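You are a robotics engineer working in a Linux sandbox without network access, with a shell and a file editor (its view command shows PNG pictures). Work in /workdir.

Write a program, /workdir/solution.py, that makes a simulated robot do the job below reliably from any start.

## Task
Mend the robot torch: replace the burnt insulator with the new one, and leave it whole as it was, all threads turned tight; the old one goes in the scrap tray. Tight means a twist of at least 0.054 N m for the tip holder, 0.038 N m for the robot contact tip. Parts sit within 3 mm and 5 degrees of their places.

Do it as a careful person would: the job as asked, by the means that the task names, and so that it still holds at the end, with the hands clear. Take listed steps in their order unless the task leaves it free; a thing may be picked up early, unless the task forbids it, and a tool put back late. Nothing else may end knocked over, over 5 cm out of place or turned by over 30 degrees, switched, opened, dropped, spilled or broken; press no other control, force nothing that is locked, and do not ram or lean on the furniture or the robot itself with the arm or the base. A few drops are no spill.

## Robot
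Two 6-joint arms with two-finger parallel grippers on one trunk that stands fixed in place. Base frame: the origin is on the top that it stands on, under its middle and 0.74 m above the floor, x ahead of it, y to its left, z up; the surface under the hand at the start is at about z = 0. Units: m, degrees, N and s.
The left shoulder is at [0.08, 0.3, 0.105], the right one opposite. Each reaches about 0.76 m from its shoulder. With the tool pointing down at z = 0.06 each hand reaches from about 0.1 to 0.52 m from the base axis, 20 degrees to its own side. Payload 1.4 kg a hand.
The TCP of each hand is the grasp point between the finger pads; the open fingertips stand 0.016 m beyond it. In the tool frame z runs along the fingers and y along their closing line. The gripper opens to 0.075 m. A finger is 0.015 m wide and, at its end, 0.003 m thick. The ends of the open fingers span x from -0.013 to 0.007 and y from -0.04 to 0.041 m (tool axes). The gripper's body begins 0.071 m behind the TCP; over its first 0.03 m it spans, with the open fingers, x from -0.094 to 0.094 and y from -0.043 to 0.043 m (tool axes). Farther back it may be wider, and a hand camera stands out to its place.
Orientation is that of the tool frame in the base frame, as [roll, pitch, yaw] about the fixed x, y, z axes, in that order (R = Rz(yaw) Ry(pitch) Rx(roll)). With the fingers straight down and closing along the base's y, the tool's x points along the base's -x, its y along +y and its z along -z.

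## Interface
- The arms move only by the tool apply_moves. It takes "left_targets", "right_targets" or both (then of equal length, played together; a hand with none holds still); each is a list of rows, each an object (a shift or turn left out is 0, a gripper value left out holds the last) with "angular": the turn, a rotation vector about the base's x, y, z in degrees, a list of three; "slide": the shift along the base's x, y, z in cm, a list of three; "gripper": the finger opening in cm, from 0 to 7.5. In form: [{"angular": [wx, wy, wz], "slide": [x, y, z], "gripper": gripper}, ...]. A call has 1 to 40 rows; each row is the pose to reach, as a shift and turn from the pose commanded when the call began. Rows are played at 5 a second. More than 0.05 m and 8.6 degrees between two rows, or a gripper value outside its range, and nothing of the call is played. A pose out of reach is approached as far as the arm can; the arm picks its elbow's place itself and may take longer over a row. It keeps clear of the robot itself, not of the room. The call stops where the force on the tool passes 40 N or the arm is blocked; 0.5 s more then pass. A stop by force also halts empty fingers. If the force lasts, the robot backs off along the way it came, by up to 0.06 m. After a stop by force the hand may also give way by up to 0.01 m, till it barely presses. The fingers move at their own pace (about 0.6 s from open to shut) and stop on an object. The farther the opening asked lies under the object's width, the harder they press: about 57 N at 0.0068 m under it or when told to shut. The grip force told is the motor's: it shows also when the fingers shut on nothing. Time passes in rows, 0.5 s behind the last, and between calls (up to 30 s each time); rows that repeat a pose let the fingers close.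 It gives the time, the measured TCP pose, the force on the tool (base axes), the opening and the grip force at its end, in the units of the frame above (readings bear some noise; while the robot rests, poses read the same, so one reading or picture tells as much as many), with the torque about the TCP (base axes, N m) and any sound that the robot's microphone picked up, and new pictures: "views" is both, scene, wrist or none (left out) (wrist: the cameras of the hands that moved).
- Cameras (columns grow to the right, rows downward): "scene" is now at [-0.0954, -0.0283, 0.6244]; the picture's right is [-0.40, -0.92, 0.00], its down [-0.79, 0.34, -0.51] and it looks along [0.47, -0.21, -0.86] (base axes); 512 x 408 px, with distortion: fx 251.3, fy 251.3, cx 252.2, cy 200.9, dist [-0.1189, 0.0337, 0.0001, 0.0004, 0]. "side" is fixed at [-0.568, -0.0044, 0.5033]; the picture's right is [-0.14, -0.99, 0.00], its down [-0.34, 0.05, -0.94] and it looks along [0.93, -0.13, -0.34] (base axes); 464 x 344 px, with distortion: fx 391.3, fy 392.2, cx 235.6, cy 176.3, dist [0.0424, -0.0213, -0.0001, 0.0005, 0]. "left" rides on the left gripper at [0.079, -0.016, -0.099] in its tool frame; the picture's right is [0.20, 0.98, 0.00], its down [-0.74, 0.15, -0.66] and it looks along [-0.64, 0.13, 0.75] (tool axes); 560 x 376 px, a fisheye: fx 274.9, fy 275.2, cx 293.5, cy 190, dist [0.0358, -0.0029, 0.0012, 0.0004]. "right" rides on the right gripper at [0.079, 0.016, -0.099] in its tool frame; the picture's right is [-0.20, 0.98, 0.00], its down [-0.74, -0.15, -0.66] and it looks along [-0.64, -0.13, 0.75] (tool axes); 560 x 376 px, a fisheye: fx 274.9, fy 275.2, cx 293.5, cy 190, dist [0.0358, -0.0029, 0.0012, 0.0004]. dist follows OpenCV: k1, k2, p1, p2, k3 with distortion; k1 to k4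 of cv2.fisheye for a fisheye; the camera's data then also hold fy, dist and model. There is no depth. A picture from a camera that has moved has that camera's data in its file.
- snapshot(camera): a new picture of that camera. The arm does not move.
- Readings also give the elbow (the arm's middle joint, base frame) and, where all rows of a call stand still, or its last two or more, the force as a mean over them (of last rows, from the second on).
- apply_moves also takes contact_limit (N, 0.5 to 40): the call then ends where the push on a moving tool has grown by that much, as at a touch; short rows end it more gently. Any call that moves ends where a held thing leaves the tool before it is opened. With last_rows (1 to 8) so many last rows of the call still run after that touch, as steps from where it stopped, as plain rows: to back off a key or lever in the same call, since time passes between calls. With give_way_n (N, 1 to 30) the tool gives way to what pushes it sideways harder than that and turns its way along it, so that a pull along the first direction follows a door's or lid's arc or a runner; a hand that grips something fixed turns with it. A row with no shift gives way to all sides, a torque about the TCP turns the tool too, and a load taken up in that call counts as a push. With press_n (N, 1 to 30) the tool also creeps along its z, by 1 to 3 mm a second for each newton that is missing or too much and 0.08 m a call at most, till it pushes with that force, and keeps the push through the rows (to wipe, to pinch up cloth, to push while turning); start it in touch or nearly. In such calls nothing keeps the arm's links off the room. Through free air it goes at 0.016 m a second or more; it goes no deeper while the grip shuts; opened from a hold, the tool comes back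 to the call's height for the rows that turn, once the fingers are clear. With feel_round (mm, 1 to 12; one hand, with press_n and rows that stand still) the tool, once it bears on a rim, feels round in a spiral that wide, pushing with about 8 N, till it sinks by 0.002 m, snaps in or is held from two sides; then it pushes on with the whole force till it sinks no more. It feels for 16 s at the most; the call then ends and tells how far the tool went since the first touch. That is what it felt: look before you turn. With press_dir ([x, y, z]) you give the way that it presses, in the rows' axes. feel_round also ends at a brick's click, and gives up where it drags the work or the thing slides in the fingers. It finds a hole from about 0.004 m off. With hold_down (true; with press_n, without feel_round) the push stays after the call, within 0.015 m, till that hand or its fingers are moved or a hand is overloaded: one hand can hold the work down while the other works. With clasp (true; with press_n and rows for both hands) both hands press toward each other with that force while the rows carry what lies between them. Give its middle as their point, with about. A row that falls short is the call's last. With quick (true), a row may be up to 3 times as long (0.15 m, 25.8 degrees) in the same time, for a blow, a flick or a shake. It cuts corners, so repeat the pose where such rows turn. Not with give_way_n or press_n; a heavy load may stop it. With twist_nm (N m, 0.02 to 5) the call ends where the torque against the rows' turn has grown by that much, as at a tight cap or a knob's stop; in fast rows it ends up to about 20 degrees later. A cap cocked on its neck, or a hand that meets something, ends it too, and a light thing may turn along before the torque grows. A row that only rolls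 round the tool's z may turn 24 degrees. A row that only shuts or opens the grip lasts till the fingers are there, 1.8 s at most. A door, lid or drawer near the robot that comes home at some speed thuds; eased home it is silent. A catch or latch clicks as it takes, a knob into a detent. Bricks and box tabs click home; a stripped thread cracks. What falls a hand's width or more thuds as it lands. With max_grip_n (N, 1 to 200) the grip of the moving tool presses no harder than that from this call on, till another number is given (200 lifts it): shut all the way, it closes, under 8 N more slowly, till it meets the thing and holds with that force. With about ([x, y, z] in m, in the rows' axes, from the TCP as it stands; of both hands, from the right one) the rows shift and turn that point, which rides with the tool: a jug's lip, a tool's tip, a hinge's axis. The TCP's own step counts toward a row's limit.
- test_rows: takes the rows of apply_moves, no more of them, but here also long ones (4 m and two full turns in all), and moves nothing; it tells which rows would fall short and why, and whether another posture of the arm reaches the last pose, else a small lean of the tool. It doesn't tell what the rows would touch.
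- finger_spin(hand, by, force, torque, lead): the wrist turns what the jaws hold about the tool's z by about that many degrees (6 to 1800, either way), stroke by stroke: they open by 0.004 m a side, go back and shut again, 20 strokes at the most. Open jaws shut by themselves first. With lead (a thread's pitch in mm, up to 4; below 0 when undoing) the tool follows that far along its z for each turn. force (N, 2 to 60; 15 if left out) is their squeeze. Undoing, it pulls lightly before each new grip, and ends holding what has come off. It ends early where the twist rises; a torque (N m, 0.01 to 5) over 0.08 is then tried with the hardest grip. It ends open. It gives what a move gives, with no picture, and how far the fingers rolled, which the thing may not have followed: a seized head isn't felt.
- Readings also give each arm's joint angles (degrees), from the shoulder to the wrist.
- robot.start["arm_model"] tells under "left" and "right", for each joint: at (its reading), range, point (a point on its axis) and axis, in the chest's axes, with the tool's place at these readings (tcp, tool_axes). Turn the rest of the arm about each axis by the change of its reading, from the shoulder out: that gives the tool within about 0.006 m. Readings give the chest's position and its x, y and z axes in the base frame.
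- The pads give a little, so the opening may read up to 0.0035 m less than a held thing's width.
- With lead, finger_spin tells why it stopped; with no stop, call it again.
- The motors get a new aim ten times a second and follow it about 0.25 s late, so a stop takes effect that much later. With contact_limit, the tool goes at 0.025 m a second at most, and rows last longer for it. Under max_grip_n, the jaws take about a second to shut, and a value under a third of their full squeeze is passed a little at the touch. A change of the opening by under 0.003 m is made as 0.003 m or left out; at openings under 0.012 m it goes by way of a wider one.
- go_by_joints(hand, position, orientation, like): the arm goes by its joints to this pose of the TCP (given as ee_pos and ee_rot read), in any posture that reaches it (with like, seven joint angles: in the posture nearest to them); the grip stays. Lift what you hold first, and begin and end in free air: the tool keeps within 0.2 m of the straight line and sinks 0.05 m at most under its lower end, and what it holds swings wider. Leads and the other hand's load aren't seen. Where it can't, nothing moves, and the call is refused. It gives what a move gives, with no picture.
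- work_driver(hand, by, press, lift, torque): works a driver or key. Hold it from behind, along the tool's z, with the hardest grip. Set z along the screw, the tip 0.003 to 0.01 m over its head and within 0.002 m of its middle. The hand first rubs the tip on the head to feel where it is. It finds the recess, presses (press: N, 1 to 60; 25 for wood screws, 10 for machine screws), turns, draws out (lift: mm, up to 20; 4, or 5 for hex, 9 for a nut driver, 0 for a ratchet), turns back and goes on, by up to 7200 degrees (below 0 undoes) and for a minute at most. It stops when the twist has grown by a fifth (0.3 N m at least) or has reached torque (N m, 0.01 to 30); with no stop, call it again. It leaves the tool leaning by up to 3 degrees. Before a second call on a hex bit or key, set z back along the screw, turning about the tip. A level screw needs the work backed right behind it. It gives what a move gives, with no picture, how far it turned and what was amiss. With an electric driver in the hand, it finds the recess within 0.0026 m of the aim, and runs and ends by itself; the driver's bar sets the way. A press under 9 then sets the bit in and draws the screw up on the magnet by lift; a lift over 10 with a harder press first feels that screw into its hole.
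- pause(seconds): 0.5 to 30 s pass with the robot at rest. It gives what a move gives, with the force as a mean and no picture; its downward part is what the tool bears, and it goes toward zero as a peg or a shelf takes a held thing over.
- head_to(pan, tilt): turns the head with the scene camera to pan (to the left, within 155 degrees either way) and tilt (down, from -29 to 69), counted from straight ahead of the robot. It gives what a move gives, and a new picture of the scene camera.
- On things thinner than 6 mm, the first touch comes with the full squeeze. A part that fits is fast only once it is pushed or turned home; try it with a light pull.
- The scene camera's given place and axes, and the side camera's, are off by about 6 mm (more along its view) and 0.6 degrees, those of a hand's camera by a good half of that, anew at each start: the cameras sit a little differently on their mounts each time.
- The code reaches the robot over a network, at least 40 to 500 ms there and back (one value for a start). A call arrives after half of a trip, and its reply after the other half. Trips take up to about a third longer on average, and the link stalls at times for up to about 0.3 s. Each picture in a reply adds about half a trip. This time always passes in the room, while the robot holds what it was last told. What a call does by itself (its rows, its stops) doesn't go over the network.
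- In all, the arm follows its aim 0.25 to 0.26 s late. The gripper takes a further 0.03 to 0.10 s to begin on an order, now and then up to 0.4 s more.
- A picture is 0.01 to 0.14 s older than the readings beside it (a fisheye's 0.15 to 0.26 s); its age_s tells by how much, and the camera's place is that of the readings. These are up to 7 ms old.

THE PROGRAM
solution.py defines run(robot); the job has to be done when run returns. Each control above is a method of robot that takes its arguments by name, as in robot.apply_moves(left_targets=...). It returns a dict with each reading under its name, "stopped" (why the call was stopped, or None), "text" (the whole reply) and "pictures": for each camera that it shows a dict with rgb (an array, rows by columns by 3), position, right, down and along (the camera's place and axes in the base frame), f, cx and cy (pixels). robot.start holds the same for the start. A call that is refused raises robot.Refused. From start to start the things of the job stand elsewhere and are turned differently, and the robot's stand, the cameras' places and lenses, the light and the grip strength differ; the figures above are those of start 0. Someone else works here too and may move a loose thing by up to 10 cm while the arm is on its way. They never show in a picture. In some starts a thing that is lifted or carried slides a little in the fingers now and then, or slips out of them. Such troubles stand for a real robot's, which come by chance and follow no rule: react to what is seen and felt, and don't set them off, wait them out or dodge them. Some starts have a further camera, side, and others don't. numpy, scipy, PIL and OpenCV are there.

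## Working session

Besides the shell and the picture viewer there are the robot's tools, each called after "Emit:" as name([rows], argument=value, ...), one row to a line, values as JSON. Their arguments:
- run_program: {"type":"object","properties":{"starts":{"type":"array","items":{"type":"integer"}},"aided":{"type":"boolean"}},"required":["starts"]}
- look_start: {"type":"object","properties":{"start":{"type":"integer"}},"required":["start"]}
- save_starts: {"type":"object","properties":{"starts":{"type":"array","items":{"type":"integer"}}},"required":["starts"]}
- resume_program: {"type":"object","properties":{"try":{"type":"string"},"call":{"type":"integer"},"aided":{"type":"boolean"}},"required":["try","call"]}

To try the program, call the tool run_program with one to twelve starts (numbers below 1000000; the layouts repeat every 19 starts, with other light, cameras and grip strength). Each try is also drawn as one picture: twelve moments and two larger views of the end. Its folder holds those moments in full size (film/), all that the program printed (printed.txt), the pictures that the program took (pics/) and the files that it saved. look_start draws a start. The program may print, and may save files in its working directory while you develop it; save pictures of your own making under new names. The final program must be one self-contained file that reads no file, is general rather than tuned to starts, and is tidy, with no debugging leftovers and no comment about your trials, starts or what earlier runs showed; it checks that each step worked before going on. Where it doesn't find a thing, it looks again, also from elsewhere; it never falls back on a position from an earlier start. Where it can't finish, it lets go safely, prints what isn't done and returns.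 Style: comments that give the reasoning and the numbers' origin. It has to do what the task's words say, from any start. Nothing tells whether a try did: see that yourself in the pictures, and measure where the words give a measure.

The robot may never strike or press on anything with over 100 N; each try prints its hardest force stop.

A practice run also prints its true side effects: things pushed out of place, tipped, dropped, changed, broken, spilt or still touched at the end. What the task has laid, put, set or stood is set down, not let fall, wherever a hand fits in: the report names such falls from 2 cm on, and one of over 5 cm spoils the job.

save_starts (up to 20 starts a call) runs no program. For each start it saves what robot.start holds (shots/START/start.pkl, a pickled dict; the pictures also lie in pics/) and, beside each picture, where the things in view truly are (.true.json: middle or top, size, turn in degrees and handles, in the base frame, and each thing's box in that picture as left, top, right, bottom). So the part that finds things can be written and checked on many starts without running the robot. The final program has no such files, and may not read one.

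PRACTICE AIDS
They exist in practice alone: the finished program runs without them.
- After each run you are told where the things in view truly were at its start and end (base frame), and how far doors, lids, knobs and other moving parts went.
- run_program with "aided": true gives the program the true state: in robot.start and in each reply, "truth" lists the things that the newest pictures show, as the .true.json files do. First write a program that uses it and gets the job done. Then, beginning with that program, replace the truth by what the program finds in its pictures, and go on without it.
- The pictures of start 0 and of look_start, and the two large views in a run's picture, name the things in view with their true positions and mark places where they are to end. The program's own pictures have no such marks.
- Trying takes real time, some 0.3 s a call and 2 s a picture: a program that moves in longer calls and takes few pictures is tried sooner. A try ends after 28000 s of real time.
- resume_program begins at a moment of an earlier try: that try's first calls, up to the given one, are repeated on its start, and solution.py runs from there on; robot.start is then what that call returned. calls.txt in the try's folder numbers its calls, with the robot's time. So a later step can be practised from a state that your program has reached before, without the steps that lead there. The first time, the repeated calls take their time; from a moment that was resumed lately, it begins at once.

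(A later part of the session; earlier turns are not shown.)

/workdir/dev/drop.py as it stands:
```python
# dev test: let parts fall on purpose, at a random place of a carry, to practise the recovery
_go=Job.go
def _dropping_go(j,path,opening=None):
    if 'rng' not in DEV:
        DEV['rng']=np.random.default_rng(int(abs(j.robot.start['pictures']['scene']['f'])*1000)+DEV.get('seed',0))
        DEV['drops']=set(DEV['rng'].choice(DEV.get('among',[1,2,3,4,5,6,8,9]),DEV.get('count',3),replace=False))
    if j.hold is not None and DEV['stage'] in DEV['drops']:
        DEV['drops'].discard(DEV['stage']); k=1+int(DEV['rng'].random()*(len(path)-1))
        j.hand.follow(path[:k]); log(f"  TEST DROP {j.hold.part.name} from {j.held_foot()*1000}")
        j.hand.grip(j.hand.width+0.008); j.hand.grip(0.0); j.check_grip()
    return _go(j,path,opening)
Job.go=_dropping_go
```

Emit:
run_program(starts=[1,2,3,4,5,6,7,9,10,11,14,15], aided=true)

```text
start 1: the program ran to its end; ended at 414 s after 187 calls; force stops 0; side effects: none; picture: runs/024_start1/film.png
truly, at the start (base frame, m): new insulator middle [0.298, 0.248, 0.006], turned 111.0 degrees; long gas nozzle middle [0.384, 0.267, 0.095], turned -135.0 degrees; scrap top [0.215, 0.157, 0.004], turned -137.0 degrees; scrap tray middle [0.215, 0.157, 0.013], turned -137.0 degrees; leaflet middle [0.654, 0.124, 0.133], turned -155.0 degrees
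truly, at the end (base frame, m): new insulator middle [0.298, 0.248, 0.006], turned 111.0 degrees; long gas nozzle middle [0.442, 0.38, 0.047], turned -125.0 degrees; burnt insulator middle [0.371, 0.123, 0.006], turned 130.0 degrees; scrap top [0.215, 0.157, 0.004], turned -137.0 degrees; scrap tray middle [0.215, 0.157, 0.013], turned -137.0 degrees; leaflet middle [0.654, 0.124, 0.133], turned -155.0 degrees; parts block middle [0.585, 0.391, 0.009], turned -101.0 degrees
Trying again: the nozzle left the fingers.
Trying again: the nozzle is not standing.
Trying again: the diffuser left the fingers.
Stopped: the tray was not found. Not done: put the burnt insulator in the tray; fit the new insulator; screw in the tip holder; tighten the contact tip; fit the diffuser; push on the nozzle.

start 2: the program ran to its end; ended at 361 s after 173 calls; force stops 0; side effects: none; picture: runs/024_start2/film.png
truly, at the start (base frame, m): new insulator middle [0.194, -0.192, 0.006], turned 143.0 degrees; robot contact tip middle [0.299, -0.182, 0.123], turned -45.0 degrees; long gas nozzle middle [0.299, -0.182, 0.095], turned -45.0 degrees; scrap top [0.46, -0.398, 0.004], turned -47.0 degrees; scrap tray middle [0.46, -0.398, 0.013], turned -47.0 degrees; leaflet middle [0.554, -0.094, 0.133], turned -55.0 degrees; magnifying glass middle [0.204, 0.43, 0.009], turned -20.0 degrees; parts block middle [0.192, -0.055, 0.009], turned -22.0 degrees
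truly, at the end (base frame, m): new insulator middle [0.194, -0.192, 0.006], turned 143.0 degrees; robot contact tip middle [0.256, -0.309, 0.058], turned 103.0 degrees; long gas nozzle middle [0.249, -0.482, 0.047], turned 175.0 degrees; burnt insulator middle [0.342, -0.053, 0.006], turned 42.0 degrees; scrap top [0.46, -0.398, 0.004], turned -47.0 degrees; parts block middle [0.192, -0.055, 0.009], turned -22.0 degrees; leaflet middle [0.554, -0.094, 0.133], turned -55.0 degrees; magnifying glass middle [0.204, 0.43, 0.009], turned -20.0 degrees; scrap tray middle [0.46, -0.398, 0.013], turned -47.0 degrees
Trying again: the nozzle left the fingers.
Trying again: the diffuser left the fingers.
Stopped: the tray was not found. Not done: put the burnt insulator in the tray; fit the new insulator; screw in the tip holder; tighten the contact tip; fit the diffuser; push on the nozzle.

start 3: the program ran to its end; ended at 370 s after 145 calls; force stops 0; side effects: none; picture: runs/024_start3/film.png
truly, at the start (base frame, m): new insulator middle [0.404, 0.118, 0.006], turned 137.0 degrees; robot contact tip middle [0.384, 0.267, 0.123], turned -135.0 degrees; long gas nozzle middle [0.384, 0.267, 0.095], turned -135.0 degrees; scrap top [0.286, -0.013, 0.004], turned -157.0 degrees; scrap tray middle [0.286, -0.013, 0.013], turned -157.0 degrees; parts block middle [0.503, 0.417, 0.009], turned -152.0 degrees; leaflet middle [0.637, 0.081, 0.133], turned -140.0 degrees
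truly, at the end (base frame, m): new insulator middle [0.404, 0.118, 0.006], turned 137.0 degrees; robot contact tip middle [0.353, 0.41, 0.028], turned 48.0 degrees; long gas nozzle middle [0.258, 0.322, 0.047], turned -78.0 degrees; scrap top [0.286, -0.013, 0.004], turned -157.0 degrees; scrap tray middle [0.286, -0.013, 0.013], turned -157.0 degrees; leaflet middle [0.637, 0.081, 0.133], turned -140.0 degrees
Trying again: the tip holder left the fingers.
Stopped: the tip holder was not found. Not done: unscrew the tip holder; put the burnt insulator in the tray; fit the new insulator; screw in the tip holder; tighten the contact tip; fit the diffuser; push on the nozzle.

start 4: the program ran to its end; ended at 711 s after 297 calls; force stops 0; side effects: rt burnt was dropped, not set down; picture: runs/024_start4/film.png
truly, at the start (base frame, m): new insulator middle [0.164, -0.002, 0.006], turned -40.0 degrees; robot contact tip middle [0.299, -0.182, 0.123], turned -45.0 degrees; long gas nozzle middle [0.299, -0.182, 0.095], turned -45.0 degrees; scrap top [0.383, -0.119, 0.004], turned -124.0 degrees; scrap tray middle [0.383, -0.119, 0.013], turned -124.0 degrees; parts block middle [0.257, 0.037, 0.009], turned -40.0 degrees; magnifying glass middle [0.204, 0.43, 0.009], turned -20.0 degrees; leaflet middle [0.617, -0.059, 0.133], turned -49.0 degrees
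truly, at the end (base frame, m): new insulator middle [0.299, -0.181, 0.076], turned -78.0 degrees; robot contact tip middle [0.299, -0.182, 0.123], turned 134.0 degrees; long gas nozzle middle [0.299, -0.181, 0.095], turned -48.0 degrees; burnt insulator middle [0.375, -0.125, 0.01], turned -78.0 degrees; scrap top [0.383, -0.119, 0.004], turned -124.0 degrees; scrap tray middle [0.383, -0.119, 0.013], turned -124.0 degrees; parts block middle [0.257, 0.037, 0.009], turned -40.0 degrees; magnifying glass middle [0.204, 0.43, 0.009], turned -20.0 degrees; leaflet middle [0.617, -0.059, 0.133], turned -49.0 degrees
Trying again: the diffuser left the fingers.
Trying again: the burnt insulator left the fingers.
Trying again: the nozzle left the fingers.
The torch is mended.

start 5: the program ran to its end; ended at 580 s after 246 calls; force stops 0; side effects: rt tip is still touched; picture: runs/024_start5/film.png
truly, at the start (base frame, m): new insulator middle [0.293, 0.084, 0.006], turned -115.0 degrees; robot contact tip middle [0.313, 0.196, 0.123], turned -135.0 degrees; long gas nozzle middle [0.313, 0.196, 0.095], turned -135.0 degrees; scrap top [0.206, 0.021, 0.004], turned -126.0 degrees; parts block middle [0.515, 0.363, 0.009], turned -168.0 degrees; leaflet middle [0.569, 0.032, 0.133], turned -146.0 degrees; scrap tray middle [0.206, 0.021, 0.013], turned -126.0 degrees
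truly, at the end (base frame, m): new insulator middle [0.293, 0.084, 0.006], turned -115.0 degrees; gas diffuser middle [0.252, 0.316, 0.009], turned -108.0 degrees; tip holder middle [0.392, 0.618, 0.055], turned -95.0 degrees; robot contact tip middle [0.398, 0.637, 0.076], turned -95.0 degrees; long gas nozzle middle [0.181, 0.16, 0.047], turned -116.0 degrees; burnt insulator middle [0.313, 0.196, 0.076], turned -135.0 degrees; scrap top [0.206, 0.021, 0.004], turned -126.0 degrees; parts block middle [0.515, 0.363, 0.009], turned -168.0 degrees; leaflet middle [0.569, 0.032, 0.133], turned -146.0 degrees; scrap tray middle [0.206, 0.021, 0.013], turned -126.0 degrees
Trying again: the tip holder left the fingers.
Stopped: the diffuser was not found. Not done: unscrew the tip holder; put the burnt insulator in the tray; fit the new insulator; screw in the tip holder; tighten the contact tip; fit the diffuser; push on the nozzle.
While letting go: the diffuser was not found.
While letting go: the diffuser was not found.
While letting go: the diffuser was not found.

start 6: the program ran to its end; ended at 262 s after 113 calls; force stops 0; side effects: none; picture: runs/024_start6/film.png
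truly, at the start (base frame, m): new insulator middle [0.409, 0.187, 0.006], turned -14.0 degrees; robot contact tip middle [0.384, 0.267, 0.123], turned -135.0 degrees; long gas nozzle middle [0.384, 0.267, 0.095], turned -135.0 degrees; scrap top [0.206, 0.085, 0.004], turned -147.0 degrees; scrap tray middle [0.206, 0.085, 0.013], turned -147.0 degrees; parts block middle [0.524, 0.314, 0.009], turned -153.0 degrees; leaflet middle [0.676, 0.115, 0.133], turned -123.0 degrees
truly, at the end (base frame, m): new insulator middle [0.409, 0.187, 0.006], turned -14.0 degrees; tip holder middle [0.384, 0.267, 0.093], turned -135.0 degrees; robot contact tip middle [0.384, 0.267, 0.123], turned -135.0 degrees; long gas nozzle middle [0.248, 0.271, 0.047], turned -93.0 degrees; burnt insulator middle [0.383, 0.267, 0.076], turned -135.0 degrees; scrap top [0.206, 0.085, 0.004], turned -147.0 degrees; parts block middle [0.524, 0.314, 0.009], turned -153.0 degrees; scrap tray middle [0.206, 0.085, 0.013], turned -147.0 degrees; leaflet middle [0.676, 0.115, 0.133], turned -123.0 degrees
Trying again: the fingers did not close on the diffuser.
Trying again: the fingers did not close on the diffuser.
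Trying again: the fingers did not close on the diffuser.
Trying again: the fingers did not close on the diffuser.
Trying again: the fingers did not close on the diffuser.
Trying again: the fingers did not close on the diffuser.
Trying again: the fingers did not close on the diffuser.
Trying again: the fingers did not close on the diffuser.
Trying again: the fingers did not close on the diffuser.
Trying again: the fingers did not close on the diffuser.
Trying again: the fingers did not close on the diffuser.
Trying again: the fingers did not close on the diffuser.
Trying again: the fingers did not close on the diffuser.
Trying again: the fingers did not close on the diffuser.
Stopped: the diffuser kept going astray. Not done: take off the diffuser; unscrew the tip holder; put the burnt insulator in the tray; fit the new insulator; screw in the tip holder; tighten the contact tip; fit the diffuser; push on the nozzle.

start 7: the program ran to its end; ended at 862 s after 340 calls; force stops 0; side effects: none; picture: runs/024_start7/film.png
truly, at the start (base frame, m): new insulator middle [0.111, -0.095, 0.006], turned 81.0 degrees; robot contact tip middle [0.299, -0.182, 0.123], turned -45.0 degrees; long gas nozzle middle [0.299, -0.182, 0.095], turned -45.0 degrees; scrap top [0.417, -0.367, 0.004], turned -76.0 degrees; scrap tray middle [0.417, -0.367, 0.013], turned -76.0 degrees; magnifying glass middle [0.204, 0.43, 0.009], turned -20.0 degrees; parts block middle [0.293, -0.062, 0.009], turned -15.0 degrees; leaflet middle [0.475, 0.037, 0.133], turned -45.0 degrees
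truly, at the end (base frame, m): new insulator middle [0.111, -0.095, 0.006], turned 81.0 degrees; gas diffuser middle [0.41, -0.102, 0.009], turned 65.0 degrees; tip holder middle [0.246, 0.052, 0.008], turned -117.0 degrees; robot contact tip middle [0.22, 0.067, 0.007], turned -117.0 degrees; long gas nozzle middle [0.267, -0.31, 0.047], turned -52.0 degrees; burnt insulator middle [0.299, -0.182, 0.076], turned -45.0 degrees; scrap top [0.417, -0.368, 0.004], turned -76.0 degrees; magnifying glass middle [0.204, 0.43, 0.009], turned -20.0 degrees; parts block middle [0.293, -0.062, 0.009], turned -15.0 degrees; leaflet middle [0.475, 0.037, 0.133], turned -45.0 degrees
Trying again: the nozzle left the fingers.
Trying again: the nozzle is not standing.
Trying again: the diffuser left the fingers.
Trying again: the tip holder left the fingers.
Stopped: the diffuser was not found. Not done: unscrew the tip holder; put the burnt insulator in the tray; fit the new insulator; screw in the tip holder; tighten the contact tip; fit the diffuser; push on the nozzle.
While letting go: the diffuser was not found.
While letting go: the tip holder is not standing.

start 9: the program ran to its end; ended at 360 s after 172 calls; force stops 0; side effects: none; picture: runs/024_start9/film.png
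truly, at the start (base frame, m): new insulator middle [0.237, -0.32, 0.006], turned 92.0 degrees; robot contact tip middle [0.299, -0.182, 0.123], turned -45.0 degrees; long gas nozzle middle [0.299, -0.182, 0.095], turned -45.0 degrees; scrap top [0.445, -0.44, 0.004], turned -18.0 degrees; magnifying glass middle [0.204, 0.43, 0.009], turned -20.0 degrees; scrap tray middle [0.445, -0.44, 0.013], turned -18.0 degrees; parts block middle [0.258, -0.068, 0.009], turned -53.0 degrees; leaflet middle [0.495, 0.045, 0.133], turned -50.0 degrees
truly, at the end (base frame, m): new insulator middle [0.237, -0.32, 0.006], turned 92.0 degrees; gas diffuser middle [0.414, -0.136, 0.009], turned -130.0 degrees; tip holder middle [0.456, -0.263, 0.02], turned -25.0 degrees; robot contact tip middle [0.456, -0.263, 0.05], turned -25.0 degrees; long gas nozzle middle [0.17, -0.139, 0.047], turned 30.0 degrees; burnt insulator middle [0.323, -0.016, 0.006], turned 35.0 degrees; magnifying glass middle [0.204, 0.43, 0.009], turned -20.0 degrees; parts block middle [0.258, -0.068, 0.009], turned -53.0 degrees; leaflet middle [0.495, 0.045, 0.133], turned -50.0 degrees
Trying again: the tip holder left the fingers.
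Stopped: the tray was not found. Not done: put the burnt insulator in the tray; fit the new insulator; screw in the tip holder; tighten the contact tip; fit the diffuser; push on the nozzle.

start 10: the program ran to its end; ended at 997 s after 414 calls; force stops 0; side effects: none; picture: runs/024_start10/film.png
truly, at the start (base frame, m): new insulator middle [0.267, -0.253, 0.006], turned -152.0 degrees; robot contact tip middle [0.334, -0.217, 0.123], turned -45.0 degrees; long gas nozzle middle [0.334, -0.217, 0.095], turned -45.0 degrees; scrap top [0.54, -0.396, 0.004], turned -30.0 degrees; magnifying glass middle [0.239, 0.395, 0.009], turned -20.0 degrees; scrap tray middle [0.54, -0.396, 0.013], turned -30.0 degrees; leaflet middle [0.621, -0.15, 0.133], turned -33.0 degrees; parts block middle [0.143, -0.082, 0.009], turned -32.0 degrees
truly, at the end (base frame, m): new insulator middle [0.335, -0.217, 0.076], turned 167.0 degrees; robot contact tip middle [0.334, -0.217, 0.123], turned 53.0 degrees; long gas nozzle middle [0.335, -0.217, 0.095], turned -135.0 degrees; burnt insulator middle [0.548, -0.394, 0.01], turned -56.0 degrees; scrap top [0.54, -0.396, 0.004], turned -30.0 degrees; magnifying glass middle [0.239, 0.395, 0.009], turned -20.0 degrees; parts block middle [0.143, -0.082, 0.009], turned -32.0 degrees; leaflet middle [0.621, -0.15, 0.133], turned -33.0 degrees; scrap tray middle [0.54, -0.396, 0.013], turned -30.0 degrees
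Trying again: the tip holder left the fingers.
Trying again: the burnt insulator left the fingers.
Trying again: the tip holder left the fingers.
The torch is mended.

start 11: the program ran to its end; ended at 574 s after 250 calls; force stops 0; side effects: none; picture: runs/024_start11/film.png
truly, at the start (base frame, m): new insulator middle [0.226, -0.145, 0.006], turned -50.0 degrees; robot contact tip middle [0.299, -0.182, 0.123], turned -45.0 degrees; long gas nozzle middle [0.299, -0.182, 0.095], turned -45.0 degrees; scrap top [0.424, -0.428, 0.004], turned -16.0 degrees; scrap tray middle [0.424, -0.428, 0.013], turned -16.0 degrees; magnifying glass middle [0.204, 0.43, 0.009], turned -20.0 degrees; parts block middle [0.197, -0.04, 0.009], turned -61.0 degrees; leaflet middle [0.533, 0.031, 0.133], turned -38.0 degrees
truly, at the end (base frame, m): new insulator middle [0.226, -0.145, 0.006], turned -50.0 degrees; gas diffuser middle [0.307, -0.316, 0.009], turned -74.0 degrees; tip holder middle [0.239, -0.309, 0.02], turned 116.0 degrees; robot contact tip middle [0.239, -0.309, 0.05], turned 116.0 degrees; long gas nozzle middle [0.392, -0.085, 0.047], turned -117.0 degrees; scrap top [0.424, -0.429, 0.004], turned -16.0 degrees; magnifying glass middle [0.204, 0.43, 0.009], turned -20.0 degrees; scrap tray middle [0.424, -0.429, 0.013], turned -16.0 degrees; parts block middle [0.197, -0.04, 0.009], turned -61.0 degrees; leaflet middle [0.533, 0.031, 0.133], turned -38.0 degrees
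Trying again: the nozzle left the fingers.
Trying again: the nozzle is not standing.
Trying again: the tip holder left the fingers.
Trying again: the fingers did not close on the tip holder.
Stopped: the diffuser was not found. Not done: unscrew the tip holder; put the burnt insulator in the tray; fit the new insulator; screw in the tip holder; tighten the contact tip; fit the diffuser; push on the nozzle.

start 14: the program ran to its end; ended at 346 s after 163 calls; force stops 0; side effects: none; picture: runs/024_start14/film.png
truly, at the start (base frame, m): new insulator middle [0.238, 0.192, 0.006], turned -78.0 degrees; long gas nozzle middle [0.384, 0.267, 0.095], turned -135.0 degrees; scrap top [0.218, 0.327, 0.004], turned -28.0 degrees; scrap tray middle [0.218, 0.327, 0.013], turned -28.0 degrees; leaflet middle [0.595, -0.025, 0.133], turned -130.0 degrees
truly, at the end (base frame, m): new insulator middle [0.238, 0.192, 0.006], turned -78.0 degrees; gas diffuser middle [0.39, 0.132, 0.009], turned -127.0 degrees; tip holder middle [0.393, 0.131, 0.029], turned 23.0 degrees; robot contact tip middle [0.393, 0.131, 0.058], turned 23.0 degrees; long gas nozzle middle [0.353, 0.396, 0.047], turned -112.0 degrees; burnt insulator middle [0.276, 0.061, 0.006], turned -178.0 degrees; scrap top [0.218, 0.327, 0.004], turned -28.0 degrees; scrap tray middle [0.218, 0.327, 0.013], turned -28.0 degrees; leaflet middle [0.595, -0.025, 0.133], turned -130.0 degrees
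Trying again: the nozzle has slid in the fingers.
Trying again: the diffuser left the fingers.
Stopped: the tray was not found. Not done: put the burnt insulator in the tray; fit the new insulator; screw in the tip holder; tighten the contact tip; fit the diffuser; push on the nozzle.

start 15: the program ran to its end; ended at 445 s after 202 calls; force stops 0; side effects: none; picture: runs/024_start15/film.png
truly, at the start (base frame, m): new insulator middle [0.186, -0.187, 0.006], turned -27.0 degrees; robot contact tip middle [0.299, -0.182, 0.123], turned -45.0 degrees; long gas nozzle middle [0.299, -0.182, 0.095], turned -45.0 degrees; scrap top [0.371, -0.414, 0.004], turned -50.0 degrees; scrap tray middle [0.371, -0.414, 0.013], turned -50.0 degrees; magnifying glass middle [0.204, 0.43, 0.009], turned -20.0 degrees; leaflet middle [0.514, 0.048, 0.133], turned -36.0 degrees; parts block middle [0.177, -0.032, 0.009], turned -81.0 degrees
truly, at the end (base frame, m): new insulator middle [0.186, -0.187, 0.006], turned -27.0 degrees; gas diffuser middle [0.25, -0.309, 0.009], turned -31.0 degrees; long gas nozzle middle [0.443, -0.173, 0.047], turned -83.0 degrees; burnt insulator middle [0.271, -0.048, 0.006], turned -21.0 degrees; magnifying glass middle [0.204, 0.43, 0.009], turned -20.0 degrees; parts block middle [0.177, -0.032, 0.009], turned -81.0 degrees; leaflet middle [0.514, 0.048, 0.133], turned -36.0 degrees; scrap tray middle [0.371, -0.414, 0.013], turned -50.0 degrees
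Trying again: the nozzle left the fingers.
Trying again: the nozzle is not standing.
Trying again: the diffuser left the fingers.
Stopped: the tray was not found. Not done: put the burnt insulator in the tray; fit the new insulator; screw in the tip holder; tighten the contact tip; fit the diffuser; push on the nozzle.
```

```bash
cd /workdir; ls; ls runs | tail -30; wc -l src/*.py dev/x.py dev/drop.py
```

```text
dev
inv.py
mont.py
pics
runs
shots
solution.py
src
src_019
start0
019_start5666
019_start7013
019_start8888
020_start0
021_start0
022_start0
023_start0
023_start10
023_start12
023_start123457
023_start13
023_start17
023_start23456
023_start3307
023_start4512
023_start7013
023_start8
023_start8888
024_start1
024_start10
024_start11
024_start14
024_start15
024_start2
024_start3
024_start4
024_start5
024_start6
024_start7
024_start9
   228 src/a_geom.py
   158 src/b_hand.py
   187 src/c_calib.py
   126 src/d_shape.py
   282 src/e_room.py
    82 src/f_hold.py
   799 src/g_job.py
   116 dev/x.py
    12 dev/drop.py
  1990 total
```

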